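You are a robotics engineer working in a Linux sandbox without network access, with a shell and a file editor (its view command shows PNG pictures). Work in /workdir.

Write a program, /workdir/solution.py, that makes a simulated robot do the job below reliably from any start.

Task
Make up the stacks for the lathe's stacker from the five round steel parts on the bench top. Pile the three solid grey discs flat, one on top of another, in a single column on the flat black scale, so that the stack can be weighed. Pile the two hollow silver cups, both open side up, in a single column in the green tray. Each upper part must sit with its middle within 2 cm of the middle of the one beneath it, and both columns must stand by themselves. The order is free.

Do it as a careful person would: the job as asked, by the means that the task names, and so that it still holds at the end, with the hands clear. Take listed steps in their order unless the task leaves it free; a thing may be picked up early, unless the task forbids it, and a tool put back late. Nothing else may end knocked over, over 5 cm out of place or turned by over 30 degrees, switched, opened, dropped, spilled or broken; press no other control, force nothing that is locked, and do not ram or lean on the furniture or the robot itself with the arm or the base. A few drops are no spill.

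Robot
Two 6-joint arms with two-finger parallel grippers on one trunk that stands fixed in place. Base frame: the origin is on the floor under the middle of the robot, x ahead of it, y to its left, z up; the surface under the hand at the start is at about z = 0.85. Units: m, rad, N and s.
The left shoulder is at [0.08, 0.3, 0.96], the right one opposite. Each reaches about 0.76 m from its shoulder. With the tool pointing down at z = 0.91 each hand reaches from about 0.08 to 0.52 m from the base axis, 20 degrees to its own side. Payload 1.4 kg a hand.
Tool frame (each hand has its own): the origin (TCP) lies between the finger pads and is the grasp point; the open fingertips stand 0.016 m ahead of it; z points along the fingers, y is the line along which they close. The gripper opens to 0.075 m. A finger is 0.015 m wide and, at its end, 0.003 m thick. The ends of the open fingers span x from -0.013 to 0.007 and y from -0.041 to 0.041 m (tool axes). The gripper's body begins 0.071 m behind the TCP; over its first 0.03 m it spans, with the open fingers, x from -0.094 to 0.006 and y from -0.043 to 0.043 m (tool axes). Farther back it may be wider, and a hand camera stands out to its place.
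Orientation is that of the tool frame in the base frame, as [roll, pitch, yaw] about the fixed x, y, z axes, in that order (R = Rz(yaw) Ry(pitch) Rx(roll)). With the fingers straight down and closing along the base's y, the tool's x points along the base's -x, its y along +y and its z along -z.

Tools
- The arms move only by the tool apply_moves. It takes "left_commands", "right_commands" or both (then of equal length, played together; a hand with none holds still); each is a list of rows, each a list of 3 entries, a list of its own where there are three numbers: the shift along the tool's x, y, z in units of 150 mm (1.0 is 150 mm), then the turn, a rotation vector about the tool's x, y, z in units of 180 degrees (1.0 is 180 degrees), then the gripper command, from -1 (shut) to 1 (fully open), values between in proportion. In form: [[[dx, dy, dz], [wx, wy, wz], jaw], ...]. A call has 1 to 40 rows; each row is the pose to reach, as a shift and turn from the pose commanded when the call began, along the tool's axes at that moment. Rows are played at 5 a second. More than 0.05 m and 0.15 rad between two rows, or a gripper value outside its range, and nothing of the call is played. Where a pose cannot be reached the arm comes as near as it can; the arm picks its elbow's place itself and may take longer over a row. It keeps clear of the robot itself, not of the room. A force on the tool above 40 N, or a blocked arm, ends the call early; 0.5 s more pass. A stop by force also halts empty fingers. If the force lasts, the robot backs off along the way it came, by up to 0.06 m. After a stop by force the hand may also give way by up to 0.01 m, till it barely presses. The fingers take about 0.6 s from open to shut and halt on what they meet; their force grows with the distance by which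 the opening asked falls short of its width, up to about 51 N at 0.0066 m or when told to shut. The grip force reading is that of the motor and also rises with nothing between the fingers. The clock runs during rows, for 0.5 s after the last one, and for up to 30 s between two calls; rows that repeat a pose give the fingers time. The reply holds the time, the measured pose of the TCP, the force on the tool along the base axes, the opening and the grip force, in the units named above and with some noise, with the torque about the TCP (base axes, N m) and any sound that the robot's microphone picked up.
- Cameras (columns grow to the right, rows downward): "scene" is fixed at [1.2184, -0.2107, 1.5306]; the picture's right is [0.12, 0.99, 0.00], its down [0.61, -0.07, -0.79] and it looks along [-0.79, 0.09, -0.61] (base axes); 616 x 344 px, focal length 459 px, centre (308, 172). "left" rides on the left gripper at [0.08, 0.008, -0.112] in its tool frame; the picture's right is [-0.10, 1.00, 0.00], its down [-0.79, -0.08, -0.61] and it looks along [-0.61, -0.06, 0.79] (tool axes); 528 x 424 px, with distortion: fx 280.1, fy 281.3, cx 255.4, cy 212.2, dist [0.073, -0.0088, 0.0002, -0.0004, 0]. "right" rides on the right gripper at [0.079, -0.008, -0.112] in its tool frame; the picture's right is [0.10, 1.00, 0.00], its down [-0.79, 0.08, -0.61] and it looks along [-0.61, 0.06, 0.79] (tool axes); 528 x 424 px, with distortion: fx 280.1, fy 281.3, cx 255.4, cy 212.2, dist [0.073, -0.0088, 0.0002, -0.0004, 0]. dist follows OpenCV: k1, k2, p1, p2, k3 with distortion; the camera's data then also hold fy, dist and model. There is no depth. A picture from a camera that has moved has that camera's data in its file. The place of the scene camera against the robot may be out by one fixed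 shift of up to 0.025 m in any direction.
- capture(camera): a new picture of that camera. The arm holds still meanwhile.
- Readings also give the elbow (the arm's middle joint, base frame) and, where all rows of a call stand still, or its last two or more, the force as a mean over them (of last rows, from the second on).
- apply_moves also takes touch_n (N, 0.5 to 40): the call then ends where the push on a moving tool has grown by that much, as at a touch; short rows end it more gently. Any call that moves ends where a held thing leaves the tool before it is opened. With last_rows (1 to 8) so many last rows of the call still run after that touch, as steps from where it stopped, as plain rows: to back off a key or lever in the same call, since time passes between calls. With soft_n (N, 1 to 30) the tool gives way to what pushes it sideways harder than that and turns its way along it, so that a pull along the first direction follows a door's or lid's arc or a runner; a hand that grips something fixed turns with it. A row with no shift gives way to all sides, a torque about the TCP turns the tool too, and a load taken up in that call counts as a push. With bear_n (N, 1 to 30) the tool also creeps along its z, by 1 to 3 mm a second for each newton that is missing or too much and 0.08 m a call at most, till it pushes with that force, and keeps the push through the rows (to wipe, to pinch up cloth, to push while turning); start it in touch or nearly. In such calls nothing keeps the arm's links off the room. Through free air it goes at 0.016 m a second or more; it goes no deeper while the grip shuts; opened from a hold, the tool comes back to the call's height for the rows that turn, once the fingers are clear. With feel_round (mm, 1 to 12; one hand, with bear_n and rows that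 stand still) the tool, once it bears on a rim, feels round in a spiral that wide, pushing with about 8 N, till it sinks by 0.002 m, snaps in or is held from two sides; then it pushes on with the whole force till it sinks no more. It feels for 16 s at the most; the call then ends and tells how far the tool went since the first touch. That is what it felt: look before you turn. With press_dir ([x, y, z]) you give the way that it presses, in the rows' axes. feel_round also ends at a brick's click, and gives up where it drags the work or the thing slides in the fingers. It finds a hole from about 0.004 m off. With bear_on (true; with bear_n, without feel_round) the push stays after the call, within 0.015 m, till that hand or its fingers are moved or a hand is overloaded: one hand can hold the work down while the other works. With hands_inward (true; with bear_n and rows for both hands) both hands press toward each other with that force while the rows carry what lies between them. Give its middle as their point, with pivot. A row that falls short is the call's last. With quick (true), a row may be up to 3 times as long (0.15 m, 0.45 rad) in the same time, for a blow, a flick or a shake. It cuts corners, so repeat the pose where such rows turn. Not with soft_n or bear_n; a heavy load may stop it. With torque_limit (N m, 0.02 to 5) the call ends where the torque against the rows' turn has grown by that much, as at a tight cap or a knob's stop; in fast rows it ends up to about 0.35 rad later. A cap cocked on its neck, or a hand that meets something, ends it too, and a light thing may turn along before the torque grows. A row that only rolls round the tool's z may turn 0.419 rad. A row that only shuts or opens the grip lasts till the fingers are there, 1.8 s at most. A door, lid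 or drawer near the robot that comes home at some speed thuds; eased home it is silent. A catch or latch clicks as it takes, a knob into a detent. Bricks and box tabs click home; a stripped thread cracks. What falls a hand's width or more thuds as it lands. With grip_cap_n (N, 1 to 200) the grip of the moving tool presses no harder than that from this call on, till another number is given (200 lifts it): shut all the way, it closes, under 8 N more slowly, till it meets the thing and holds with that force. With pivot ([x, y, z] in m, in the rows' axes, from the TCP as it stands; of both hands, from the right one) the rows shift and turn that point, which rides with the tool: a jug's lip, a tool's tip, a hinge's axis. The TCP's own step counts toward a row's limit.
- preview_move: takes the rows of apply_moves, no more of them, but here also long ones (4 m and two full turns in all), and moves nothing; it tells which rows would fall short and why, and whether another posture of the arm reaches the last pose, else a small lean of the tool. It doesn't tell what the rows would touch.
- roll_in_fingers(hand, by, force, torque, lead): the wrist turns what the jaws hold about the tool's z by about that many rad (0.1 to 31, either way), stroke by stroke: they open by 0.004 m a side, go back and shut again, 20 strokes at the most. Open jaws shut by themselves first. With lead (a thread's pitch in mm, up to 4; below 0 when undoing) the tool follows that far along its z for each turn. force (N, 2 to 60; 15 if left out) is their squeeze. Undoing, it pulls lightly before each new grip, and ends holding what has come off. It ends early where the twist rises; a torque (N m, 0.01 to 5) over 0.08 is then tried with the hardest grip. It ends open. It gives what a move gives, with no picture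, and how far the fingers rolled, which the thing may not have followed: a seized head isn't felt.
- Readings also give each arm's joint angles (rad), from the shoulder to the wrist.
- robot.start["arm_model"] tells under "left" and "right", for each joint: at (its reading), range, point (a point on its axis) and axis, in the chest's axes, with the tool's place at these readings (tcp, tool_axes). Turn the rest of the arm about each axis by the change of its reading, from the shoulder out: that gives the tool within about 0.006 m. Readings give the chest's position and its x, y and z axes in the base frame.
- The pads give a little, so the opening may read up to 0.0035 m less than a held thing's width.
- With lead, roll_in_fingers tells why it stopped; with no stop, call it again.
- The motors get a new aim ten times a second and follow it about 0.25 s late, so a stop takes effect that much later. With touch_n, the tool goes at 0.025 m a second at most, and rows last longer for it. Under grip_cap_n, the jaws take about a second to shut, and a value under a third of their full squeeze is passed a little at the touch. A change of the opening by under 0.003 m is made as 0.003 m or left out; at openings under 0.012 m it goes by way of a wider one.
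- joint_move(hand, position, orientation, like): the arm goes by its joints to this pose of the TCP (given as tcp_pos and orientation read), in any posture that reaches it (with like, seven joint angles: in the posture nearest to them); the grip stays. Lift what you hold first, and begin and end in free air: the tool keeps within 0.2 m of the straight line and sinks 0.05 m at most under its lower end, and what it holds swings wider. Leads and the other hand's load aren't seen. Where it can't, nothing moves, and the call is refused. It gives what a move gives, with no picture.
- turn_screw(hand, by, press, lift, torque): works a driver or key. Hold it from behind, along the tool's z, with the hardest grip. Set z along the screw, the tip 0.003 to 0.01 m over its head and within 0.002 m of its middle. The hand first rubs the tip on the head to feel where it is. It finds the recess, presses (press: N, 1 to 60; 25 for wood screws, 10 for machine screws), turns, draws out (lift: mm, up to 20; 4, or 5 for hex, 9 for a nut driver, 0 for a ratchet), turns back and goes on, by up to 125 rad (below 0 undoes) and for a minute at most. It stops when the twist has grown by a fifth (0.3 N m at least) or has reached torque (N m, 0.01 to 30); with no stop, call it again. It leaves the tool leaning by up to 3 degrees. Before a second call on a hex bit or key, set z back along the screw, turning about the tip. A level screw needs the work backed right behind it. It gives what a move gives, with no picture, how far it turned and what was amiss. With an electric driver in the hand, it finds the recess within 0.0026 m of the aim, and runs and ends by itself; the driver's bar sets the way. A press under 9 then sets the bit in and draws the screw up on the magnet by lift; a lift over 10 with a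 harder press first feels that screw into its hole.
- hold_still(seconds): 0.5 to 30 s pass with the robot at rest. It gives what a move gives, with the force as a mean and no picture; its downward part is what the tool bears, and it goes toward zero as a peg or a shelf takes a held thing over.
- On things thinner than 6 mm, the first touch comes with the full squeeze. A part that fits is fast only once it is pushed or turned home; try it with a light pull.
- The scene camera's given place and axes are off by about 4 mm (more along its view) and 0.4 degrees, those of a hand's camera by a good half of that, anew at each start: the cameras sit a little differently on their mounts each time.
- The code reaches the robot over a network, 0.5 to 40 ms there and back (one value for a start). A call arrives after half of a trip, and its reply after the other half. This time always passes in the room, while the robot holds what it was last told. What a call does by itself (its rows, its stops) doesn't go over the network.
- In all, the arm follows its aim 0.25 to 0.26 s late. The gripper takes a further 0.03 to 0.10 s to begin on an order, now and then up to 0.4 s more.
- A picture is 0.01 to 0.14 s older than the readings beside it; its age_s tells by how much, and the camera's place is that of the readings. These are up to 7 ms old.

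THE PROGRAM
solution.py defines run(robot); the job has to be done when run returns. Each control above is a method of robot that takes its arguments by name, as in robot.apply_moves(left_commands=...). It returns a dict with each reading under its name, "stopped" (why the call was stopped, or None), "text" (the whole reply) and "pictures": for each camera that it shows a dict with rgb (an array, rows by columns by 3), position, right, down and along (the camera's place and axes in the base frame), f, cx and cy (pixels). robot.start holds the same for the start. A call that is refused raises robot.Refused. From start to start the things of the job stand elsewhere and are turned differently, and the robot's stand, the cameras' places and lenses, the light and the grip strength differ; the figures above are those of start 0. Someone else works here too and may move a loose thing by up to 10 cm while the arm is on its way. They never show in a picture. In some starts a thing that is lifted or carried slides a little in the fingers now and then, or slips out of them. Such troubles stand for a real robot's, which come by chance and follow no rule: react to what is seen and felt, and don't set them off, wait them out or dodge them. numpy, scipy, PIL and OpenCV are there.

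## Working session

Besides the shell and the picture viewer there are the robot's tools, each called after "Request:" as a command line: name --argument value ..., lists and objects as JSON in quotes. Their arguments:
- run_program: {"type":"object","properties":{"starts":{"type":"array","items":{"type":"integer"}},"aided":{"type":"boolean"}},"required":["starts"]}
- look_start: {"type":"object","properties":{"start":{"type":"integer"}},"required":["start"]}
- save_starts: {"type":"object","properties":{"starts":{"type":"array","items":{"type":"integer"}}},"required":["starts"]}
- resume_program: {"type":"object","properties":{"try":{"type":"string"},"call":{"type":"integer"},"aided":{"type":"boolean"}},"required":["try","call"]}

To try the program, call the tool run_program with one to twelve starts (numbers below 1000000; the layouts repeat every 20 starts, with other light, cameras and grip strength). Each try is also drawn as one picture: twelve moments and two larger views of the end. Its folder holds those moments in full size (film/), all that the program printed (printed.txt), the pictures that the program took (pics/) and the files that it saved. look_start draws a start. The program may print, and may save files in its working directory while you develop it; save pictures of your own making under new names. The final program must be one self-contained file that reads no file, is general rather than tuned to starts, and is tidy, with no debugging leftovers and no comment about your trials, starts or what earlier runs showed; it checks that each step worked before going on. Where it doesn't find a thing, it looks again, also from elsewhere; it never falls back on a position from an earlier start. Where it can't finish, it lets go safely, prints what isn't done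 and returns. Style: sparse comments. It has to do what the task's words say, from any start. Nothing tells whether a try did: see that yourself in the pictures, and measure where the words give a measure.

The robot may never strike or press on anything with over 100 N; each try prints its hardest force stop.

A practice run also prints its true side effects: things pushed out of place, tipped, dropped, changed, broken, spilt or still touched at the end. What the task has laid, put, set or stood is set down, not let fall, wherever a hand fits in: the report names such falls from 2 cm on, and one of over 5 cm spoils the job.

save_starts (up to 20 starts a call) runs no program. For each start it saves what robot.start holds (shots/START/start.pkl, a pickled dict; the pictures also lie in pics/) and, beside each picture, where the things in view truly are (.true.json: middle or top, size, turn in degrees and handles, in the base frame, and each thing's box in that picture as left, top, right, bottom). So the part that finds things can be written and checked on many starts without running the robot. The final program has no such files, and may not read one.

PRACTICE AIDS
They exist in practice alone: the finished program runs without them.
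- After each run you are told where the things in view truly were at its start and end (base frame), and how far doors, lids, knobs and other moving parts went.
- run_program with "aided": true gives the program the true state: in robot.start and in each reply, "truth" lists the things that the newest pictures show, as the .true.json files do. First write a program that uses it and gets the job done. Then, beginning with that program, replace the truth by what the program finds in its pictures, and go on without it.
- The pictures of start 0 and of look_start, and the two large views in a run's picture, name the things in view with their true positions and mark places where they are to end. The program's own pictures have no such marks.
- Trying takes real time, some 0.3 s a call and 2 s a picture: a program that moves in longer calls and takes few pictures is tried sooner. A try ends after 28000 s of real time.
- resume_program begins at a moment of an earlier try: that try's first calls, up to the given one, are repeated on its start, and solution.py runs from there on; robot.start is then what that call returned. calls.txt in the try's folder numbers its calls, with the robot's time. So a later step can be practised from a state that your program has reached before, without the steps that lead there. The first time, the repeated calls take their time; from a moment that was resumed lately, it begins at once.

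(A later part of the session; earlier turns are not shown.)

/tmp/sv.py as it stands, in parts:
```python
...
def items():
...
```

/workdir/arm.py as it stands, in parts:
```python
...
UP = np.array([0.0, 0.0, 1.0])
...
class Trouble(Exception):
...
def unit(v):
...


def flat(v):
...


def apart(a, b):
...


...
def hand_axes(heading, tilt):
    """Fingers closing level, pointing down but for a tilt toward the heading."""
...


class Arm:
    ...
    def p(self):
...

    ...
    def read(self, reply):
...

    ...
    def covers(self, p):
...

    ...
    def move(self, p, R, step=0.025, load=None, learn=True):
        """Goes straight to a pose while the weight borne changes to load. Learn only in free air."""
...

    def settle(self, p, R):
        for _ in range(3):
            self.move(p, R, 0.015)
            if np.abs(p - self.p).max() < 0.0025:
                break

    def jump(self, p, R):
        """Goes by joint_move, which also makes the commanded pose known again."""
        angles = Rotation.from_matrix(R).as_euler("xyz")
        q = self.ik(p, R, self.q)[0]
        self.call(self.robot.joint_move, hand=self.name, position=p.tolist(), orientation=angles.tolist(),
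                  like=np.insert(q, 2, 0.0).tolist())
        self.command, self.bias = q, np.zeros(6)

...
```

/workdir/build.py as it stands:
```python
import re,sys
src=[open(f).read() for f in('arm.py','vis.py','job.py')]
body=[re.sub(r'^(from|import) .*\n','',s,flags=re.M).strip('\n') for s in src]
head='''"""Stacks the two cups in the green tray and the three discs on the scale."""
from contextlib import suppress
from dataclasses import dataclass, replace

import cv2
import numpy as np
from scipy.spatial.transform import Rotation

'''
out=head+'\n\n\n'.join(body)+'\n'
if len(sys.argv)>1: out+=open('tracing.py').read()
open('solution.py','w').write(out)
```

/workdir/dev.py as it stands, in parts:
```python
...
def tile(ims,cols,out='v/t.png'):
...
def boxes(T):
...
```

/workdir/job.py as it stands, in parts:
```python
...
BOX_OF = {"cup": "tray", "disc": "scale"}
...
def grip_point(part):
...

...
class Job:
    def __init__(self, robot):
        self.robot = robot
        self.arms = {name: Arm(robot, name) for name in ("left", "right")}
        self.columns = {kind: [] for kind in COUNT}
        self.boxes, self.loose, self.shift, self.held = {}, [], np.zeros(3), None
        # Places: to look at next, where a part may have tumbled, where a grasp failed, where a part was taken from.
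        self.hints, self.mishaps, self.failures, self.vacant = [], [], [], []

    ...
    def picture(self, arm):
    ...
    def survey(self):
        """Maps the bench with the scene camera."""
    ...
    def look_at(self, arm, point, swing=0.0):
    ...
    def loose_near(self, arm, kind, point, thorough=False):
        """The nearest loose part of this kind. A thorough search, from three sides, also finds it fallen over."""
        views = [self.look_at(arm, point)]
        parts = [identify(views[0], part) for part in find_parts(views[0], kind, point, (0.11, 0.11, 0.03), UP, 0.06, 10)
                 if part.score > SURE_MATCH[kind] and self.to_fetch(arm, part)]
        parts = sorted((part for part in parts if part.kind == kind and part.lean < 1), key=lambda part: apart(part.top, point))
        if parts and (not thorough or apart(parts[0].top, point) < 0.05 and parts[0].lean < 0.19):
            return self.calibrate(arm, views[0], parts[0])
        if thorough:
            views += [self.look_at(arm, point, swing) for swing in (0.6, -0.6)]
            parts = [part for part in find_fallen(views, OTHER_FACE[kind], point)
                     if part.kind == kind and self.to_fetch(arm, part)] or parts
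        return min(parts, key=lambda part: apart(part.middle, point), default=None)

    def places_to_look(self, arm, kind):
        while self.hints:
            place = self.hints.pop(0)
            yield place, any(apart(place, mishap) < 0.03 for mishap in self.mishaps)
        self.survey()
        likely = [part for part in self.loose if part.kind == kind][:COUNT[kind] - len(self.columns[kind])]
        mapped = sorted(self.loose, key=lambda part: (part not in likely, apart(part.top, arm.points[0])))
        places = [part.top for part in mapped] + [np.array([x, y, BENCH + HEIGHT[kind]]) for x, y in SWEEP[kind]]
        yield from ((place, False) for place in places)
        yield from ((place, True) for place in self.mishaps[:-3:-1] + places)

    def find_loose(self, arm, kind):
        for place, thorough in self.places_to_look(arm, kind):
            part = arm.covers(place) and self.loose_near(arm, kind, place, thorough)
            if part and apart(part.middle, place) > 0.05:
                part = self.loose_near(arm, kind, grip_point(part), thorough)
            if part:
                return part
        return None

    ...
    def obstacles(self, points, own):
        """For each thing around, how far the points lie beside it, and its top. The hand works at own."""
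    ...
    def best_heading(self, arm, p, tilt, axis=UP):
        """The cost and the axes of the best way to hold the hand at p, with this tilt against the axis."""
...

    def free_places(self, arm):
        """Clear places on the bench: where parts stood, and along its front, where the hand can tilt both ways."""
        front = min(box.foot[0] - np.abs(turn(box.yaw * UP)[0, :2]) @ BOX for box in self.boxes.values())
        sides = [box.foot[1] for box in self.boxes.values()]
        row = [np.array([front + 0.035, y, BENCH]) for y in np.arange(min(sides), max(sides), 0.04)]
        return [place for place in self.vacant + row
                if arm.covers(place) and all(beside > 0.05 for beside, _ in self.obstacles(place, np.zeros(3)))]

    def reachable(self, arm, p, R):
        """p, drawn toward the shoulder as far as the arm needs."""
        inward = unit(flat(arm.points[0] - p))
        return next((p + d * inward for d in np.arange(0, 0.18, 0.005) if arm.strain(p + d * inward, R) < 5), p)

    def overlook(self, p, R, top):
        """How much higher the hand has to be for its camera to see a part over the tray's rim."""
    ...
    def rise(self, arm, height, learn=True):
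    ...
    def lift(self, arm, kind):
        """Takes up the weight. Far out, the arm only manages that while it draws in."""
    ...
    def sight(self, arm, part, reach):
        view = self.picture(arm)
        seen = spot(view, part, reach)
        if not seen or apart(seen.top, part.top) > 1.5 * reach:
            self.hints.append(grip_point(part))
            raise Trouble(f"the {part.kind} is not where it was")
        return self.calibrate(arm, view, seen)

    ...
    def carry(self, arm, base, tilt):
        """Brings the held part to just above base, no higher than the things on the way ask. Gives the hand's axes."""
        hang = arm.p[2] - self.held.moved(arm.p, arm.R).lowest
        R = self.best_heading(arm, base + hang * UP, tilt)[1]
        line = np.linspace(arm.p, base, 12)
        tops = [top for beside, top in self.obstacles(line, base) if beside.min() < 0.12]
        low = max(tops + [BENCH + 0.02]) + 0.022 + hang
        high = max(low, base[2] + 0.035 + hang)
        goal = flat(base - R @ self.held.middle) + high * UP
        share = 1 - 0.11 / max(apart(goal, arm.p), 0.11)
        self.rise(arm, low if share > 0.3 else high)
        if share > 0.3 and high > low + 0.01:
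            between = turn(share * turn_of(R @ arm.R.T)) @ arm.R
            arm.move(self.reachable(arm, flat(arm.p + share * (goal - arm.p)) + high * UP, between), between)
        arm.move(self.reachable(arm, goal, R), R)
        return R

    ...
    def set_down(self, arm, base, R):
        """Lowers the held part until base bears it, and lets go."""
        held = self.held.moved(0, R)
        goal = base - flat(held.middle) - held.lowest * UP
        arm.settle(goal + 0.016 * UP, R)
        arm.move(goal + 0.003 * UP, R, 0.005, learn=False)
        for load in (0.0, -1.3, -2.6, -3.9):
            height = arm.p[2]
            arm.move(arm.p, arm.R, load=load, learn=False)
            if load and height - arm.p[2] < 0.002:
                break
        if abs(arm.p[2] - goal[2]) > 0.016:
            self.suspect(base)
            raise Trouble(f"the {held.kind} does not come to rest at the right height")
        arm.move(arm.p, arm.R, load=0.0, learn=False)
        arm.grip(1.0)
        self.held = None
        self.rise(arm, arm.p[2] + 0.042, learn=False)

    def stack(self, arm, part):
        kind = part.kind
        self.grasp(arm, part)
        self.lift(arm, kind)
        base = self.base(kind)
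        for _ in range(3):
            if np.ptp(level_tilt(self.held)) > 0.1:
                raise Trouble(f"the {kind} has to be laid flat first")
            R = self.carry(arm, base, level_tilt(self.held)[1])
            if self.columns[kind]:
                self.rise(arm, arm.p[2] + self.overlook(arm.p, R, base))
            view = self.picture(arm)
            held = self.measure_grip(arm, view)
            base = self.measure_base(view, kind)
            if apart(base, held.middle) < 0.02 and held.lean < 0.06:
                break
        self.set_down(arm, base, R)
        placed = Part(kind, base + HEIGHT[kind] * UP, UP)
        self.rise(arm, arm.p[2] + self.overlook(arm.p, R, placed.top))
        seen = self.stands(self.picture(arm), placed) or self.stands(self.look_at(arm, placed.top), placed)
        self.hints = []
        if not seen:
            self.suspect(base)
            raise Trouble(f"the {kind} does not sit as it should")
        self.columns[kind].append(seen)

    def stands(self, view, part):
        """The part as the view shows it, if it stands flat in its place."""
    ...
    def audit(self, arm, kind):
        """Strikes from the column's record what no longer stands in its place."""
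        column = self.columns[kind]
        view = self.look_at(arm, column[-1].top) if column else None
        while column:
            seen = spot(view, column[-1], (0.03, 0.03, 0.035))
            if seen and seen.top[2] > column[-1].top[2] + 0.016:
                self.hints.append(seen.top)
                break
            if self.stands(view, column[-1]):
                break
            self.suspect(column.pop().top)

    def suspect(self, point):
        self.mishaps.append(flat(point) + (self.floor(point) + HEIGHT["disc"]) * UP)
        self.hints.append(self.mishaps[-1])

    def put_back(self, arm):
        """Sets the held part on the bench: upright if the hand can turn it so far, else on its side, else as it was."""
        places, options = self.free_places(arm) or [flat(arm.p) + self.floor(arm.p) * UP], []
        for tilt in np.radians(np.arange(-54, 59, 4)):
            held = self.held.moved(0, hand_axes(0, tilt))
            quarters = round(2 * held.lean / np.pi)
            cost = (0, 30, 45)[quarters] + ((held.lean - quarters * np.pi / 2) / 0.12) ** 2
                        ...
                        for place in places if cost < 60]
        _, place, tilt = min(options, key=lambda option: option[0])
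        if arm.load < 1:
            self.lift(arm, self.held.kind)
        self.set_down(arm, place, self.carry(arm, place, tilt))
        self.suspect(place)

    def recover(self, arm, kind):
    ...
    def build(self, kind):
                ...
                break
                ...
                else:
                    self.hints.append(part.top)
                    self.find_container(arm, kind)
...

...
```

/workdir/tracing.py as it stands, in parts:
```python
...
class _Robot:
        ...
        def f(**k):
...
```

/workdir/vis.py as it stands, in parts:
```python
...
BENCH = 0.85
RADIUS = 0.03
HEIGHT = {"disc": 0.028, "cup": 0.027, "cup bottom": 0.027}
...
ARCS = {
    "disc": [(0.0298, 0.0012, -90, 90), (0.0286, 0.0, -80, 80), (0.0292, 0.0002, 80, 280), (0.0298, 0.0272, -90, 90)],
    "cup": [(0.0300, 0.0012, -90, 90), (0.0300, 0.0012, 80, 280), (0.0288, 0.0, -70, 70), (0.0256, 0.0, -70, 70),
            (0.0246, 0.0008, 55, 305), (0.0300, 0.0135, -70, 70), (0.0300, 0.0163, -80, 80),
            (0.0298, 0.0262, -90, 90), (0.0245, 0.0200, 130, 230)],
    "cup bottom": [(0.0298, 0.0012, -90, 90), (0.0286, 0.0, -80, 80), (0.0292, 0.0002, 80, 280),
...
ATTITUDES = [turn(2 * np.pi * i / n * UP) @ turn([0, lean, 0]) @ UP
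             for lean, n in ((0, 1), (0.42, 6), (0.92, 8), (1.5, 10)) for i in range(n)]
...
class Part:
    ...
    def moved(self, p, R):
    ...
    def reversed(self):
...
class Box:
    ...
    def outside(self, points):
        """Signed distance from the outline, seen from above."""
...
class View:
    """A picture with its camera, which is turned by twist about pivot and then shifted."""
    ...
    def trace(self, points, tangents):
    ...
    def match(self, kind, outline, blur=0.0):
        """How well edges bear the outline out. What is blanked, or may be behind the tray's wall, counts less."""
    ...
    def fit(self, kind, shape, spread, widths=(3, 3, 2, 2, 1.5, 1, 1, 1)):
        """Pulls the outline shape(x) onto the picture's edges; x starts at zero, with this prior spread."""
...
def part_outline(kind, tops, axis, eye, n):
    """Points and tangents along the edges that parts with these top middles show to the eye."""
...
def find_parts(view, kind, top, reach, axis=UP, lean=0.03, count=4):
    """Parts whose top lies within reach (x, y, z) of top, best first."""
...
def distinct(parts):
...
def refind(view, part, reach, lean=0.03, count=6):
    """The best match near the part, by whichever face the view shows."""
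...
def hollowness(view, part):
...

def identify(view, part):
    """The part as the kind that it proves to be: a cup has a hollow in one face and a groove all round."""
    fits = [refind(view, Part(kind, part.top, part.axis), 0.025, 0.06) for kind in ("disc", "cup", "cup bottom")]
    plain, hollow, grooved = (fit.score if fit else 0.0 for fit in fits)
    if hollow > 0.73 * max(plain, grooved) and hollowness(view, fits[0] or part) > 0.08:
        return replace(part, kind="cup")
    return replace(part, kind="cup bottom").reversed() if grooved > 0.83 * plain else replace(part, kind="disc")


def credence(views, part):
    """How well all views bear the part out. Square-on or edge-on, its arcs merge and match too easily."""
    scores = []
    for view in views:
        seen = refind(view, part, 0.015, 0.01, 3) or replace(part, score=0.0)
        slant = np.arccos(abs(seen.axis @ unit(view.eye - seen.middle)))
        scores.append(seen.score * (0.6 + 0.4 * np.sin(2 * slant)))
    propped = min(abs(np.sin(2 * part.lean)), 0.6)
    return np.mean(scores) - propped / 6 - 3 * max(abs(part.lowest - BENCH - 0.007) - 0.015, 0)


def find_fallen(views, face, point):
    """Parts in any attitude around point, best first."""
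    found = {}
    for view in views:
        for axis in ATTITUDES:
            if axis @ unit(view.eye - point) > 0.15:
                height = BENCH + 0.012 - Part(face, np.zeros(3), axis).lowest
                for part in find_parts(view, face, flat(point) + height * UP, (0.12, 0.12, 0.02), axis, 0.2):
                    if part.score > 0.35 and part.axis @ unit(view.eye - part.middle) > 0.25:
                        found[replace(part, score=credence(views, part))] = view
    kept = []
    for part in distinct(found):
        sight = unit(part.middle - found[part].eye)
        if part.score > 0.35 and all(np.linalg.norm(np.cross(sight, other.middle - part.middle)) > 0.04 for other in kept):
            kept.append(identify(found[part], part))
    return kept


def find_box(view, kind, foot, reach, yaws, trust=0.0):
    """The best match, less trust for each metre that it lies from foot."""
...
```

View /workdir/runs/019_start33/film.png

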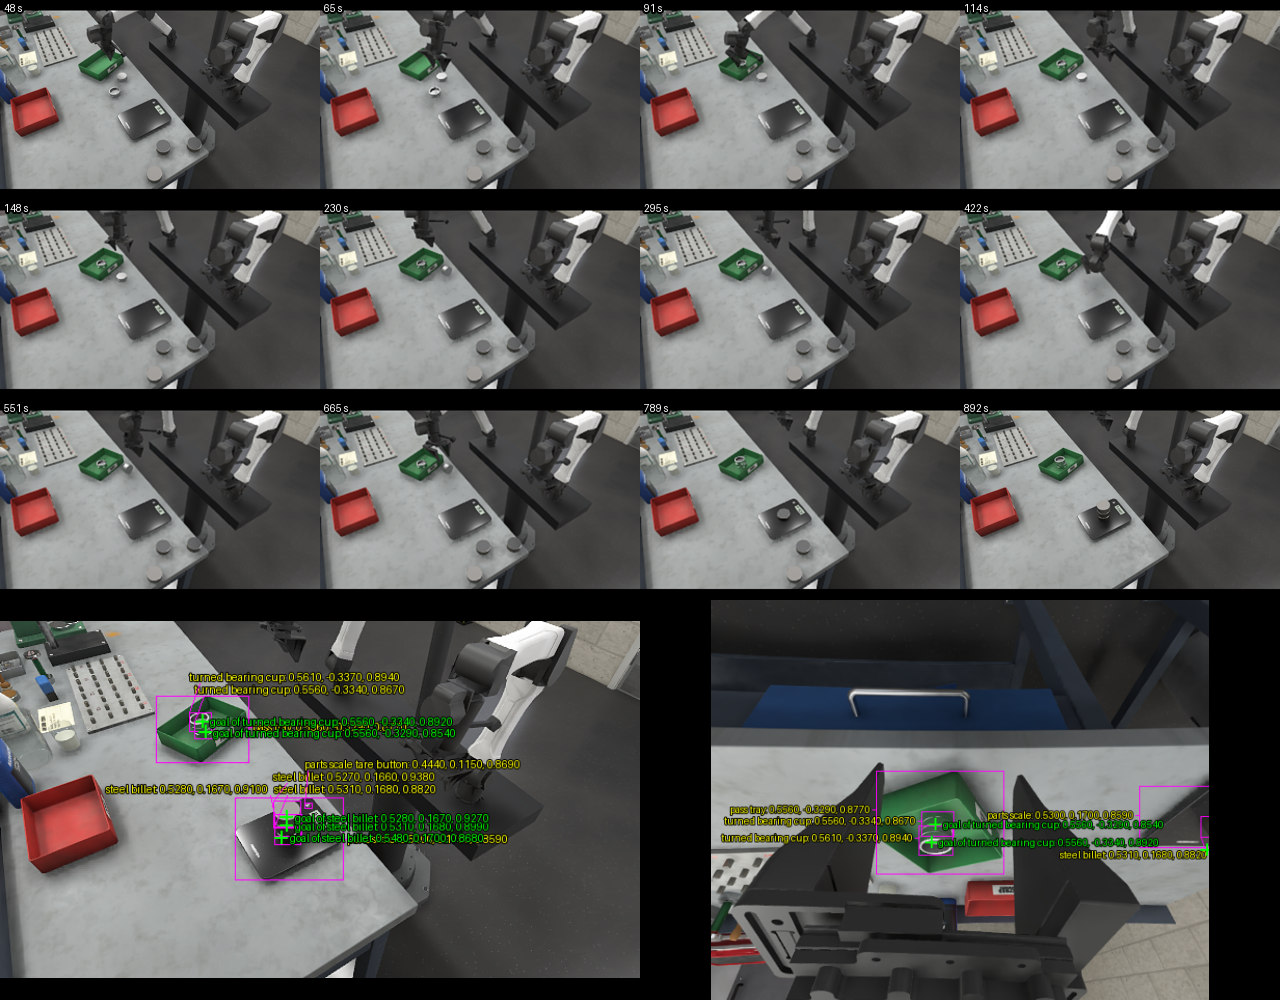

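```bash
cd /workdir && python - <<'E'
def rep(a,b,cnt=1):
    global s
    assert s.count(a)==cnt,(a,s.count(a)); s=s.replace(a,b)
def between(a,b,new):
    global s
    i=s.index(a); j=s.index(b,i); s=s[:i]+new+s[j:]
s=open('vis.py').read()
between('def identify(','def find_box(','''def identify(view, part):
    """The part as the kind that it proves to be: a cup has a hollow in one face and a groove all round."""
    fits = [refind(view, replace(part, kind=kind), 0.025, 0.06) or replace(part, kind=kind) for kind in ARCS]
    plain, hollow, grooved = (view.match("cup", part_outline(fit.kind, fit.top, fit.axis, view.eye, 24)) for fit in fits)
    if hollow > 0.73 * max(plain, grooved) and hollowness(view, fits[0]) > 0.08:
        return replace(part, kind="cup")
    return replace(part, kind="cup bottom").reversed() if grooved > 0.83 * plain else replace(part, kind="disc")


def evidence(view, part):
    """How well the view bears the part out. Square-on or edge-on, its arcs merge and match too easily."""
    seen = refind(view, part, 0.015, 0.01, 3)
    return seen.score * (0.6 + 0.4 * np.sin(2 * np.arccos(abs(seen.axis @ unit(view.eye - seen.middle))))) if seen else 0.0


def find_fallen(views, face, point):
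    """Parts in any attitude around point that show in all the views, each as its best view gives it."""
    found = {}
    for index, view in enumerate(views):
        for axis in (axis for axis in ATTITUDES if axis @ unit(view.eye - point) > 0.15):
            top = flat(point) + (BENCH + 0.012 - Part(face, np.zeros(3), axis).lowest) * UP
            for part in find_parts(view, face, top, (0.12, 0.12, 0.02), axis, 0.2):
                if part.score > 0.35 and part.axis @ unit(view.eye - part.middle) > 0.25:
                    scores = [evidence(other, part) for other in views]
                    propped = min(abs(np.sin(2 * part.lean)), 0.6)
                    aloft = max(abs(part.lowest - BENCH - 0.007) - 0.015, 0)
                    part.score = np.mean(scores) - propped / 6 - 3 * aloft
                    if part.score > 0.35 and scores[index] > max(scores) - 0.03:
                        found[part] = view
    kept = []
    for part in distinct(found):
        sight = unit(part.middle - found[part].eye)
        if all(np.linalg.norm(np.cross(sight, other.middle - part.middle)) > 0.04 for other in kept):
            kept.append(identify(found[part], part))
    return kept


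''')
open('vis.py','w').write(s)
s=open('job.py').read()
rep('for swing in (0.6, -0.6)','for swing in (0.8, -0.8)')
rep('''self.shift, self.held = {}, [], np.zeros(3), None''','''self.shift = {}, [], np.zeros(3)
        self.held, self.on_its_side = None, None''')
rep('''    def find_loose(self, arm, kind):
''','''    def find_loose(self, arm, kind):
        part, self.on_its_side = self.on_its_side, None
        if part and part.kind == kind:
            return part
''')
rep('''        self.set_down(arm, place, self.carry(arm, place, tilt))
        self.suspect(place)
''','''        R = self.carry(arm, place, tilt)
        laid = self.held.moved(0, R)
        self.set_down(arm, place, R)
        self.suspect(place)
        if abs(laid.axis[2]) < 0.35:
            axis = unit(flat(laid.axis))
            self.on_its_side = Part(laid.kind, place + RADIUS * UP + HEIGHT[laid.kind] / 2 * axis, axis)
''')
open('job.py','w').write(s)
E
python build.py dev; cat > /tmp/fc2.py <<'E'
import sys,glob,pickle; sys.path.insert(0,'/workdir')
from dev import *
from collections import Counter
cv2.setNumThreads(1)
D=pickle.load(open('/tmp/featD.pkl','rb')); C=Counter(); bad=[]
for d in D:
    k=d['kind']; f=d['F'][k]
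    if d['d']<.06 or not f or f[0].score<(.5 if k=='disc' else .42): continue
    r=identify(View(d['pic']),f[0]); got='cup bottom' if r.lean>2 else r.kind; C[k,got]+=1
    if got!=k: bad.append((d['run'][5:],d['n'],k,got))
print(sorted(C.items()),bad)
E
OMP_NUM_THREADS=1 python /tmp/fc2.py
```

```text
[(('cup', 'cup'), 185), (('cup', 'disc'), 1), (('cup bottom', 'cup'), 1), (('cup bottom', 'cup bottom'), 138), (('cup bottom', 'disc'), 3), (('disc', 'cup'), 1), (('disc', 'cup bottom'), 3), (('disc', 'disc'), 177)] [('012_start26', 96, 'disc', 'cup bottom'), ('012_start30', 91, 'disc', 'cup'), ('012_start30', 11, 'cup', 'disc'), ('016_start23', 189, 'disc', 'cup bottom'), ('016_start37', 360, 'cup bottom', 'disc'), ('016_start37', 387, 'cup bottom', 'disc'), ('016_start37', 420, 'cup bottom', 'disc'), ('012_start22', 90, 'disc', 'cup bottom'), ('016_start33', 415, 'cup bottom', 'cup')]
```

Request:
resume_program --try "016_start27" --call 25 --aided true

```text
start 27: the program ran to its end; ended at 2288 s after 524 calls; force stops 2, the hardest at 40 N; side effects: cup c2 tipped; cup c3 tipped; cup c2 on the floor; cup c3 on the floor; pass tray was pushed out of place; cup c3 was dropped, not set down; picture: runs/020_start27/film.png
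truly, at the start (base frame, m): steel billet middle [0.477, 0.169, 0.864], turned 89.0 degrees; parts scale pan top [0.548, 0.02, 0.868], turned -90.0 degrees; steel billet middle [0.662, 0.159, 0.864], turned 76.0 degrees; steel billet middle [0.611, 0.281, 0.864], turned -68.0 degrees; turned bearing cup middle [0.511, -0.136, 0.863], turned 37.0 degrees; pass tray top [0.489, -0.518, 0.854], turned 173.0 degrees; turned bearing cup middle [0.693, -0.206, 0.863], turned 95.0 degrees; pass tray middle [0.489, -0.518, 0.877], turned 173.0 degrees; parts scale tare button middle [0.444, -0.035, 0.869], slid to -0.0 (shut 0.0, open 0.002); parts scale middle [0.53, 0.02, 0.859], turned -90.0 degrees; left bench drawer middle [0.582, -0.524, 0.713], slid to 0.0 (shut 0.0, open 0.38)
truly, at the end (base frame, m): steel billet middle [0.534, 0.017, 0.882], turned 77.0 degrees; parts scale pan top [0.548, 0.02, 0.868], turned -90.0 degrees; steel billet middle [0.529, 0.016, 0.91], turned -99.0 degrees; steel billet middle [0.525, 0.017, 0.938], turned 57.0 degrees; pass tray top [0.456, -0.451, 0.854], turned -166.0 degrees; pass tray middle [0.456, -0.451, 0.877], turned -166.0 degrees; parts scale tare button middle [0.444, -0.035, 0.869], slid to -0.0 (shut 0.0, open 0.002)
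truly, parts that move: parts scale tare button slides from 0 (shut) to 2 (open) mm: -0 at the start, -0 to -0 on the way, -0 at the end; left bench drawer slides from 0 (shut) to 380 (open) mm: 0 at the start, 0 to 0 on the way, 0 at the end
Trying again: the cup does not sit as it should
Trying again: the cup has to be laid flat first
#56 t=198.8 STOP stopped in row 1 (right hand): the force on the tool passed its limit at 40 N (the readings are from after the stop); the commanded p
Trying again: the tray is not where it stood
#85 t=296.8 STOP stopped in row 1 (right hand): the force on the tool passed its limit at 40 N (the readings are from after the stop); the commanded p
Trying again: the cup is not where it was
Trying again: the fingers do not get round the cup
Trying again: the cup is not where it was
Trying again: the grip on the cup is wrong
Trying again: the cup has to be laid flat first
Trying again: a pose is out of reach
Trying again: a pose is out of reach
Not done: 2 cup(s) not stacked on the tray
```

```bash
cd /workdir && python - <<'E'
import re
L=open('runs/020_start27/trace.txt').read().split('\n'); on=False
for l in L:
    m=re.match(r' *#(\d+)',l)
    if m and int(m[1])>=26: on=True
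    if m and int(m[1])>125: break
    if on and not(l.startswith('     mv') and not re.search(r'err .*\d\d\.|rot \d\d',l)): print(l.strip()[:170])
E
```

```text
#32 capture right [([0.46, -0.491, 0.867], 180), ([0.478, -0.547, 0.88], 29)]
spot None d None
#34 capture right [([0.46, -0.491, 0.867], 180), ([0.478, -0.547, 0.88], 29)]
spot None d None
Trying again: the cup does not sit as it should
#36 capture right [([0.46, -0.491, 0.867], 180), ([0.478, -0.547, 0.88], 29)]
#38 capture right [([0.46, -0.491, 0.867], 180), ([0.478, -0.547, 0.88], 29)]
#40 capture right [([0.46, -0.491, 0.867], 180), ([0.478, -0.547, 0.88], 29)]
fallen ['cup [0.455, -0.492, 0.859] tilt 175 s0.59']
near [0.475, -0.537, 0.882] (True,): cup [0.455, -0.492, 0.859] tilt 175 s0.59
plan tilt 38 rel -146 swing -73 clear 0.014 twist [1.0, -3.9, -1.1] dz 0.010 fr [1.0, 1.0, 0.9, 0.6, 1.2, 1.3]
#42 capture right [([0.46, -0.491, 0.867], 180), ([0.478, -0.547, 0.88], 29)]
spot cup [0.454, -0.494, 0.859] tilt 174 s0.56 d [-0.0, -2.0, -1.0]
Trying again: the cup has to be laid flat first
carried to [0.391, -0.377, 0.85] tilt -46 swing 90 lean 100
mv r [0.393, -0.368, 0.9] err [1.0, -5.0, 41.0] rot 8 load 2.8 q2 1.59
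mv r [0.393, -0.368, 0.9] err [2.0, -6.0, 40.0] rot 9 load 2.8 q2 1.58
mv r [0.393, -0.368, 0.9] err [3.0, -9.0, 40.0] rot 11 load 2.8 q2 1.59
mv r [0.393, -0.368, 0.887] err [1.0, -16.0, 52.0] rot 15 load 2.8 q2 1.61
mv r [0.392, -0.385, 0.927] err [-1.0, -1.0, 11.0] rot 2 load -1.3 q2 1.62
#56 t=198.8 STOP stopped in row 1 (right hand): the force on the tool passed its limit at 40 N (the readings are from after the stop); the commanded pose is now the measu
#60 capture right [([0.442, -0.492, 0.867], 0), ([0.368, -0.265, 0.017], 174)]
#62 capture right [([0.442, -0.492, 0.867], 0), ([0.368, -0.265, 0.017], 174)]
#64 capture right [([0.442, -0.492, 0.867], 0), ([0.368, -0.265, 0.017], 174)]
fallen ['cup [0.444, -0.485, 0.884] tilt 6 s0.44']
near [0.391, -0.377, 0.878] (True,): cup [0.444, -0.485, 0.884] tilt 6 s0.44
#66 capture right [([0.442, -0.492, 0.867], 0), ([0.368, -0.265, 0.017], 174)]
near [0.444, -0.485, 0.881] (True,): cup [0.447, -0.491, 0.881] tilt 0 s0.66
plan tilt 22 rel 22 swing -60 clear 0.016 twist [1.0, -3.4, -0.7] dz 0.010 fr [1.3, 1.2, 1.2, 1.0, 1.0, 1.3]
#68 capture right [([0.442, -0.492, 0.867], 0), ([0.368, -0.265, 0.017], 174)]
spot cup [0.441, -0.486, 0.889] tilt 3 s0.64 d [-6.0, 5.0, 8.0]
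#70 capture right [([0.442, -0.492, 0.867], 0), ([0.368, -0.265, 0.017], 174)]
spot cup [0.441, -0.486, 0.881] tilt 2 s0.63 d [-1.0, -1.0, 0.0]
carried to [0.475, -0.537, 0.854] tilt 22 swing 0 lean 0
#76 capture right [([0.471, -0.543, 0.942], 3), ([0.368, -0.265, 0.017], 174)]
spot cup [0.474, -0.538, 0.953] tilt 1 s0.59 d [1.0, -1.0, -2.0]
grip [-2.0, -0.0, -1.0] lean 1
box tray ([0.46, -0.512, 0.851], 0.13)
Trying again: the tray is not where it stood
carried to [0.391, -0.377, 0.85] tilt 22 swing 0 lean 1
mv r [0.39, -0.376, 0.892] err [4.0, -0.0, 32.0] rot 3 load 2.8 q2 1.97
mv r [0.39, -0.376, 0.892] err [31.0, -8.0, 29.0] rot 9 load 2.8 q2 1.98
mv r [0.39, -0.376, 0.892] err [30.0, -8.0, 25.0] rot 8 load 2.8 q2 1.98
mv r [0.39, -0.376, 0.879] err [29.0, -7.0, 36.0] rot 9 load 2.8 q2 2.01
mv r [0.419, -0.382, 0.904] err [3.0, -0.0, 11.0] rot 1 load -1.3 q2 2.03
#85 t=296.8 STOP stopped in row 1 (right hand): the force on the tool passed its limit at 40 N (the readings are from after the stop); the commanded pose is now the measu
#89 capture right [([0.434, -0.426, 0.867], 180), ([0.368, -0.265, 0.017], 174)]
#91 capture right [([0.434, -0.426, 0.867], 180), ([0.368, -0.265, 0.017], 174)]
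#93 capture right [([0.434, -0.426, 0.867], 180), ([0.368, -0.265, 0.017], 174)]
fallen ['cup [0.43, -0.421, 0.848] tilt 178 s0.59']
near [0.392, -0.385, 0.878] (True,): cup [0.43, -0.421, 0.848] tilt 178 s0.59
#95 capture right [([0.434, -0.426, 0.867], 180), ([0.368, -0.265, 0.017], 174)]
#97 capture right [([0.434, -0.426, 0.867], 180), ([0.368, -0.265, 0.017], 174)]
#99 capture right [([0.434, -0.426, 0.867], 180), ([0.368, -0.265, 0.017], 174)]
fallen ['cup [0.429, -0.422, 0.853] tilt 179 s0.65']
near [0.43, -0.421, 0.872] (True,): cup [0.429, -0.422, 0.853] tilt 179 s0.65
plan tilt 58 rel -122 swing -71 clear -0.002 twist [-0.7, -2.1, 0.1] dz 0.001 fr [1.0, 0.8, 0.8, 0.6, 1.1, 1.5]
#101 capture right [([0.434, -0.426, 0.867], 180), ([0.368, -0.265, 0.017], 174)]
spot None d None
Trying again: the cup is not where it was
#104 capture right [([0.434, -0.426, 0.867], 180), ([0.368, -0.265, 0.017], 174)]
#106 capture right [([0.434, -0.426, 0.867], 180), ([0.368, -0.265, 0.017], 174)]
#108 capture right [([0.434, -0.426, 0.867], 180), ([0.368, -0.265, 0.017], 174)]
fallen ['cup [0.436, -0.423, 0.843] tilt 177 s0.60']
near [0.391, -0.377, 0.878] (True,): cup [0.436, -0.423, 0.843] tilt 177 s0.60
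#110 capture right [([0.434, -0.426, 0.867], 180), ([0.368, -0.265, 0.017], 174)]
#112 capture right [([0.434, -0.426, 0.867], 180), ([0.368, -0.265, 0.017], 174)]
#114 capture right [([0.434, -0.426, 0.867], 180), ([0.368, -0.265, 0.017], 174)]
fallen ['cup [0.433, -0.428, 0.848] tilt 176 s0.64']
near [0.435, -0.423, 0.867] (True,): cup [0.433, -0.428, 0.848] tilt 176 s0.64
plan tilt 0 rel -178 swing 88 clear 0.002 twist [-0.7, -2.1, 0.1] dz 0.001 fr [0.8, 0.8, 0.7, 0.6, 0.9, 1.2]
#116 capture right [([0.434, -0.426, 0.867], 180), ([0.368, -0.265, 0.017], 174)]
spot cup [0.431, -0.418, 0.848] tilt 177 s0.71 d [-2.0, 10.0, 0.0]
#118 capture right [([0.434, -0.426, 0.867], 180), ([0.368, -0.265, 0.017], 174)]
spot cup [0.432, -0.417, 0.849] tilt 175 s0.73 d [1.0, 1.0, 1.0]
mv r [0.431, -0.419, 0.873] err [4.0, -5.0, 28.0] rot 3 load 0.0 q2 1.63
mv r [0.431, -0.419, 0.873] err [7.0, -8.0, 25.0] rot 3 load 0.0 q2 1.63
mv r [0.431, -0.419, 0.873] err [7.0, -8.0, 25.0] rot 4 load 0.0 q2 1.64
mv r [0.431, -0.419, 0.873] err [7.0, -8.0, 25.0] rot 4 load 0.0 q2 1.63
Trying again: the fingers do not get round the cup
#125 capture right [([0.435, -0.425, 0.867], 180), ([0.368, -0.265, 0.017], 174)]
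```

View /workdir/runs/020_start27/film.png

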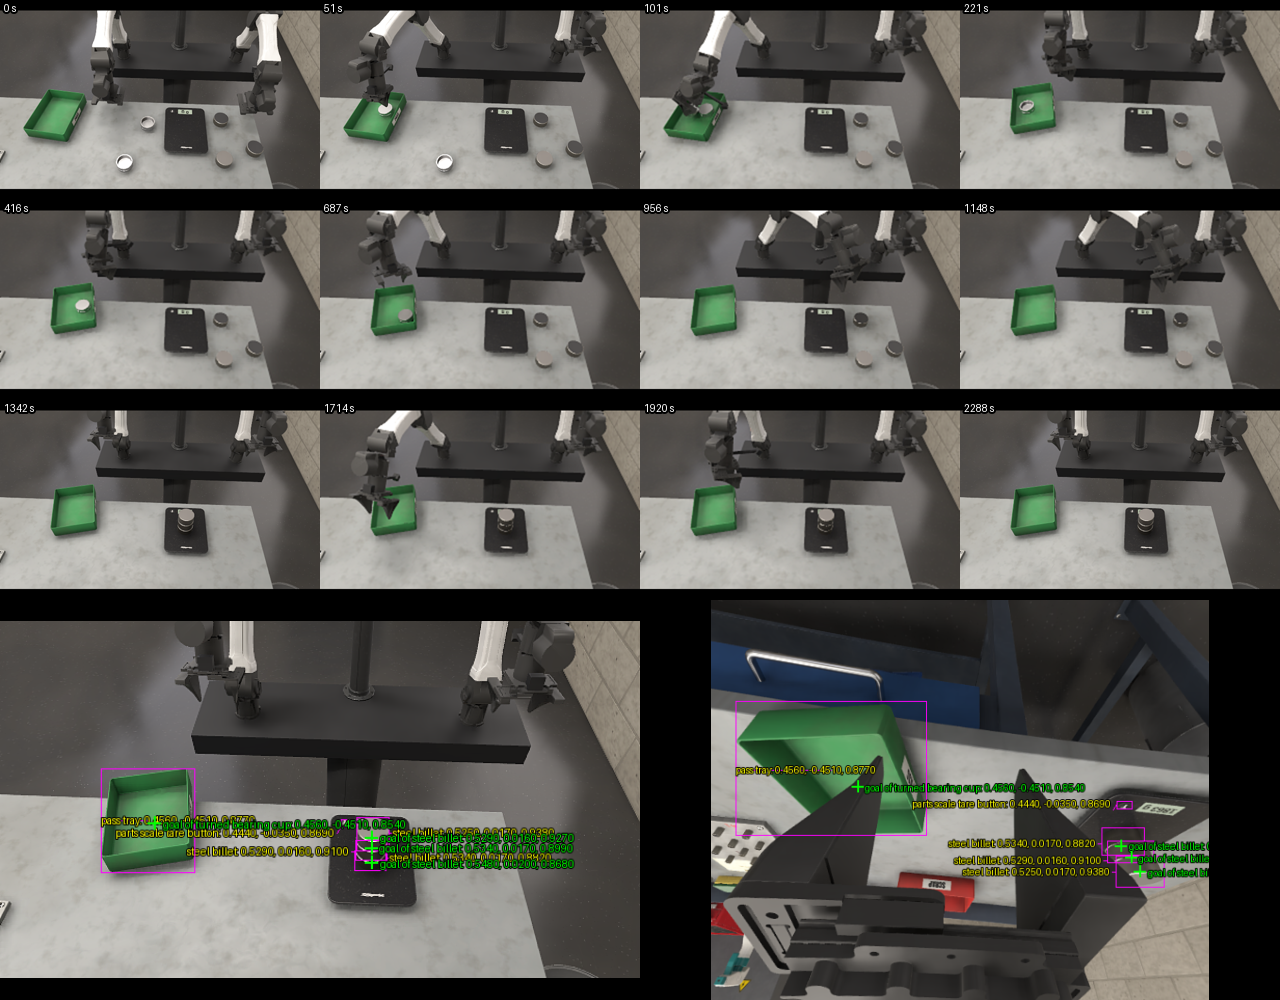

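```bash
cd /workdir && grep -E 'survey|box|base' runs/020_start27/trace.txt | head -5 | cut -c1-330; python - <<'E'
from dev import *
st,L=pickle.load(open('runs/020_start27/log.pkl','rb'))
for n,cam,last,r in L[:14]:
    b=boxes(r.get('truth',[])).get('tray'); print(n,cam,b and (b.foot,round(np.degrees(b.yaw))))
P={n:r['pictures'][cam] for n,cam,last,r in L}
ns=[n for n,cam,_,_ in L if cam=='right'][3:10]; print(ns)
tile([P[n]['rgb'][::-1,::-1,::-1] for n in (ns[0],36,42)],3)
E
cat > /tmp/st2.py <<'E'
import re,glob,numpy as np
E=[]
for f in sum([glob.glob(f'/workdir/runs/{a}*/trace.txt') for a in('012','014','015','017')],[]):
    prev=None;seq=[]
    for l in open(f):
        m=re.match(r' +mv . (\[.*?\]) err (\[.*?\]) rot \d+ load (\S+)',l)
        key=m and (m[1],m[3])
        if m and key==prev: seq.append(eval(m[2]))
        else:
            if len(seq)>1: E.append((f[14:25],seq))
            seq=[eval(m[2])] if m else []
        prev=key
print(len(E))
for n,s in E:
    e=np.abs(s).max(1)
    if e[1:].max()>9: print(n,np.array(s).astype(int).tolist())
E
python /tmp/st2.py
```

```text
 survey [('disc', [0.46, -0.51], 0.73), ('cup', [0.7, -0.22], 0.72), ('cup', [0.48, 0.15], 0.69), ('disc', [0.62, 0.26], 0.64), ('disc', [0.67, 0.14], 0.54)] [('scale', [0.541, 0.003], 0.78), ('tray', [0.491, -0.536], 0.73)]
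   box tray ([0.475, -0.537, 0.854], 0.28)
   base [0.475, -0.537, 0.854] shift [-0.016, -0.001, 0.0]
   box tray ([0.46, -0.512, 0.851], 0.13)
 survey [('disc', [0.42, -0.44], 0.77), ('disc', [0.47, 0.15], 0.7), ('disc', [0.6, 0.26], 0.65), ('disc', [0.65, 0.14], 0.56)] [('scale', [0.524, 0.002], 0.78), ('tray', [0.433, -0.476], 0.66)]
5 scene (array([ 0.489, -0.518,  0.85 ]), 173)
7 right None
9 right (array([ 0.489, -0.518,  0.85 ]), 173)
11 right (array([ 0.489, -0.518,  0.85 ]), 173)
14 right (array([ 0.489, -0.518,  0.85 ]), 173)
16 right (array([ 0.489, -0.518,  0.85 ]), 173)
21 right (array([ 0.489, -0.518,  0.85 ]), 173)
32 right (array([ 0.489, -0.518,  0.85 ]), 173)
34 right (array([ 0.489, -0.518,  0.85 ]), 173)
36 right (array([ 0.489, -0.518,  0.85 ]), 173)
38 right (array([ 0.489, -0.518,  0.85 ]), 173)
40 right (array([ 0.489, -0.518,  0.85 ]), 173)
42 right (array([ 0.489, -0.518,  0.85 ]), 173)
60 right (array([ 0.446, -0.461,  0.85 ]), -164)
[14, 16, 21, 32, 34, 36, 38]
200
012_start30 [[3, -1, 2], [-3, -1, -10], [-1, -1, 1]]
012_start20 [[5, 2, -2], [-5, 1, -13], [0, 0, -1]]
012_start24 [[-6, -2, -6], [-2, -3, -11], [-1, 1, -13]]
012_start24 [[-5, -3, -16], [-9, -1, -20], [-9, -3, -18]]
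012_start24 [[-7, -3, -22], [-8, -1, -20], [-7, -3, -19]]
012_start24 [[-9, -4, -25], [-10, -1, -27], [-9, -4, -26]]
012_start24 [[-8, -2, -24], [-8, -2, -23], [-8, -1, -23]]
012_start24 [[-7, -4, -16], [-9, -2, -18], [-9, -1, -20]]
012_start24 [[-8, -2, -17], [-7, -1, -18], [-8, -1, -18]]
012_start24 [[-9, -1, -25], [-8, -3, -21], [-9, -1, -26]]
012_start24 [[-9, -4, -23], [-10, -3, -25], [-8, -1, -23]]
012_start24 [[-6, -1, -17], [-9, 0, -20], [-9, -2, -20]]
012_start24 [[-8, -1, -19], [-11, 0, -20], [-9, -2, -15]]
012_start24 [[-9, -1, -16], [-10, -1, -21], [-9, -1, -16]]
012_start24 [[-10, -1, -20], [-9, 0, -14], [-9, -1, -18]]
012_start28 [[2, 0, 0], [-2, 1, -9], [2, 1, 11]]
014_start20 [[9, -1, 12], [9, -1, 11], [8, -2, 11]]
014_start20 [[5, -1, 11], [5, 1, 11], [5, -1, 10]]
```

View /workdir/v/t.png

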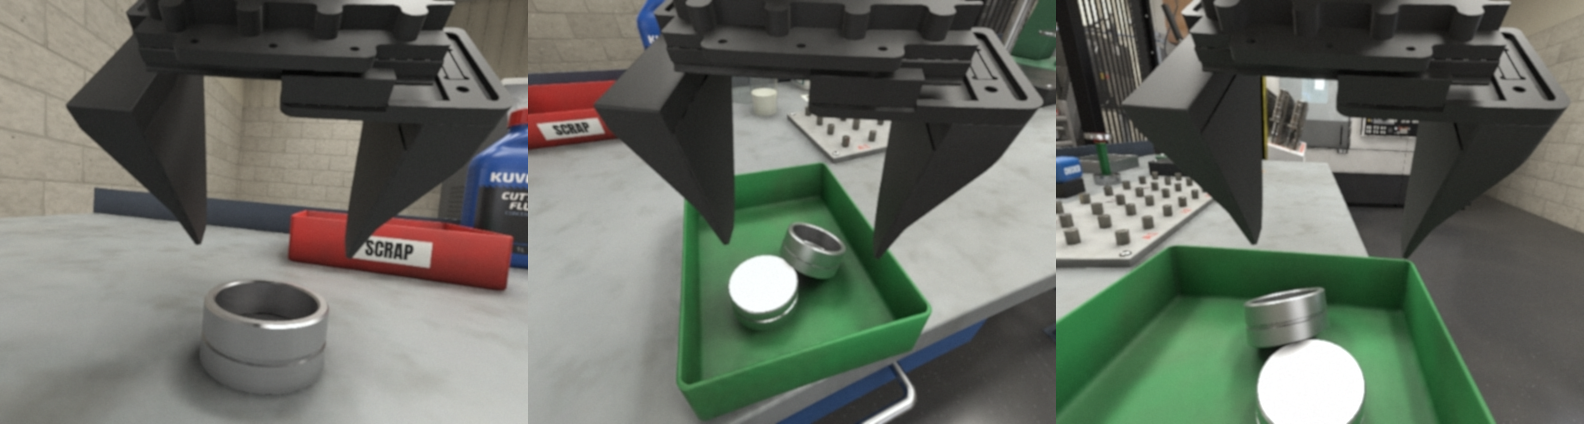

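```bash
cd /workdir && python - <<'E'
def rep(a,b,cnt=1):
    global s
    assert s.count(a)==cnt,(a,s.count(a)); s=s.replace(a,b)
def between(a,b,new):
    global s
    i=s.index(a); j=s.index(b,i); s=s[:i]+new+s[j:]
s=open('arm.py').read()
between('    def settle(','    def jump(','''    def settle(self, p, R):
        bias = self.bias
        for _ in range(3):
            self.move(p, R, 0.015)
            if self.p[2] > p[2] + 0.02:
                self.bias = bias
                raise Trouble("something is in the hand's way")
            if np.abs(p - self.p).max() < 0.0025:
                break

''')
open('arm.py','w').write(s)
s=open('job.py').read()
rep('''        hang = arm.p[2] - self.held.moved(arm.p, arm.R).lowest
        R = self.best_heading(arm, base + hang * UP, tilt)[1]
''','''        now, then = self.held.moved(0, arm.R), self.held.moved(0, hand_axes(0, tilt))
        hang = 0.035 * min(abs(now.lean - then.lean), 1) - now.lowest
        R = self.best_heading(arm, base - then.lowest * UP, tilt)[1]
''')
between('    def free_places(','    def reachable(','''    def free_places(self, arm):
        """Clear places on the bench: where parts stood, and level with the scale's front, near the shoulders."""
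        places = list(self.vacant)
        if len(self.boxes) == 2:
            x, y, _ = self.boxes["scale"].foot
            places += [np.array([x - 0.09, side, BENCH]) for side in np.linspace(y, self.boxes["tray"].foot[1], 14)]
        return [place for place in places
                if arm.covers(place) and all(beside > 0.06 for beside, _ in self.obstacles(place, np.zeros(3)))]

''')
rep('''            self.suspect(base)
            raise Trouble(f"the {held.kind} does not come''','''            raise Trouble(f"the {held.kind} does not come''')
rep('''        self.set_down(arm, base, R)
        placed = Part(kind, base + HEIGHT[kind] * UP, UP)
        self.rise(arm, arm.p[2] + self.overlook(arm.p, R, placed.top))
        seen = self.stands(self.picture(arm), placed) or self.stands(self.look_at(arm, placed.top), placed)
        self.hints = []
        if not seen:
            self.suspect(base)
            raise Trouble(f"the {kind} does not sit as it should")
        self.columns[kind].append(seen)
''','''        placed = Part(kind, base + HEIGHT[kind] * UP, UP)
        self.hints = [(placed.top, True)]
        self.set_down(arm, base, R)
        self.rise(arm, arm.p[2] + self.overlook(arm.p, R, placed.top))
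        seen = self.stands(self.picture(arm), placed) or self.stands(self.look_at(arm, placed.top), placed)
        if not seen:
            raise Trouble(f"the {kind} does not sit as it should")
        self.hints = []
        self.columns[kind].append(seen)
''')
rep('''            place = self.hints.pop(0)
            yield place, any(apart(place, mishap) < 0.03 for mishap in self.mishaps)
        self.survey()
''','''            yield self.hints.pop(0)
        self.survey()
        box = self.boxes.get(BOX_OF[kind])
        yield from ((part.top, True) for part in self.loose if box and box.outside(part.top) < 0 and part.score > 0.45)
''')
rep('''    def places_to_look(self, arm, kind):
''','''    def places_to_look(self, arm, kind):
        """Each with whether to search it thoroughly."""
''')
rep('self.hints.append(grip_point(part))','self.hints.append((grip_point(part), part.lean > 0.19))')
rep('self.hints.append(seen.top)','self.hints.append((seen.top, False))')
rep('self.hints.append(self.mishaps[-1])','self.hints.append((self.mishaps[-1], True))')
rep('self.hints.append(part.top)','self.hints.append((part.top, False))')
rep('''        if arm.load < 1:
            self.lift(arm, self.held.kind)
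''','''        if arm.load < 1:
            self.lift(arm, self.held.kind)
''')
open('job.py','w').write(s)
E
grep -n hints job.py; python build.py dev; python - <<'E'
import re,glob
for f in sum([glob.glob(f'/workdir/runs/{a}*/trace.txt') for a in('012','015','017')],[]):
    for l in open(f):
        m=re.match(r' +mv . (\[.*?\]) err (\[.*?\]) rot',l)
        if m and eval(m[2])[2]>14: print(f[14:25],l.strip())
E
```

```text
41:        self.hints, self.mishaps, self.failures, self.vacant = [], [], [], []
132:        while self.hints:
133:            yield self.hints.pop(0)
279:            self.hints.append((grip_point(part), part.lean > 0.19))
396:        self.hints = [(placed.top, True)]
402:        self.hints = []
419:                self.hints.append((seen.top, False))
427:        self.hints.append((self.mishaps[-1], True))
484:                    self.hints.append((part.top, False))
492:        self.hints = []
504:            self.hints = []
012_start20 mv l [0.463, 0.049, 1.016] err [3.0, -2.0, 15.0] rot 3 load 0.0 q2 0.87
012_start24 mv l [0.239, 0.558, 0.998] err [-74.0, -345.0, 42.0] rot 66 load 0.0 q2 2.30
012_start24 mv l [0.372, 0.236, 0.998] err [-267.0, -72.0, 92.0] rot 58 load 0.0 q2 2.17
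012_start24 mv l [0.24, 0.32, 1.04] err [-174.0, -142.0, 54.0] rot 63 load 0.0 q2 2.21
012_start24 mv l [0.595, 0.359, 0.876] err [2.0, 0.0, 16.0] rot 2 load 6.1 q2 0.98
012_start24 mv l [0.598, 0.36, 0.87] err [0.0, 0.0, 21.0] rot 1 load 0.0 q2 1.04
017_start39 mv r [0.538, -0.424, 0.962] err [12.0, -4.0, 31.0] rot 6 load 0.0 q2 1.98
```

Request:
resume_program --try "016_start27" --call 25 --aided true

```text
start 27: the program ran to its end; ended at 2178 s after 469 calls; force stops 0; side effects: cup c2 tipped; cup c2 on the floor; picture: runs/021_start27/film.png
truly, at the start (base frame, m): steel billet middle [0.477, 0.169, 0.864], turned 89.0 degrees; parts scale pan top [0.548, 0.02, 0.868], turned -90.0 degrees; steel billet middle [0.662, 0.159, 0.864], turned 76.0 degrees; steel billet middle [0.611, 0.281, 0.864], turned -68.0 degrees; turned bearing cup middle [0.511, -0.136, 0.863], turned 37.0 degrees; pass tray top [0.489, -0.518, 0.854], turned 173.0 degrees; turned bearing cup middle [0.693, -0.206, 0.863], turned 95.0 degrees; pass tray middle [0.489, -0.518, 0.877], turned 173.0 degrees; parts scale tare button middle [0.444, -0.035, 0.869], slid to -0.0 (shut 0.0, open 0.002); parts scale middle [0.53, 0.02, 0.859], turned -90.0 degrees; left bench drawer middle [0.582, -0.524, 0.713], slid to 0.0 (shut 0.0, open 0.38)
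truly, at the end (base frame, m): steel billet middle [0.533, 0.018, 0.882], turned 75.0 degrees; parts scale pan top [0.548, 0.02, 0.868], turned -90.0 degrees; steel billet middle [0.529, 0.018, 0.91], turned -98.0 degrees; steel billet middle [0.527, 0.019, 0.938], turned 58.0 degrees; turned bearing cup middle [0.508, -0.518, 0.867], turned -144.0 degrees; pass tray top [0.504, -0.523, 0.854], turned 172.0 degrees; pass tray middle [0.504, -0.523, 0.877], turned 172.0 degrees; parts scale tare button middle [0.444, -0.035, 0.869], slid to -0.0 (shut 0.0, open 0.002)
truly, parts that move: parts scale tare button slides from 0 (shut) to 2 (open) mm: -0 at the start, -0 to -0 on the way, -0 at the end; left bench drawer slides from 0 (shut) to 380 (open) mm: 0 at the start, 0 to 0 on the way, 0 at the end
Trying again: the cup has to be laid flat first
Trying again: the cup has to be laid flat first
Trying again: the hand does not get over the cup
Trying again: the tray is not where it stood
Not done: 1 cup(s) not stacked on the tray
```

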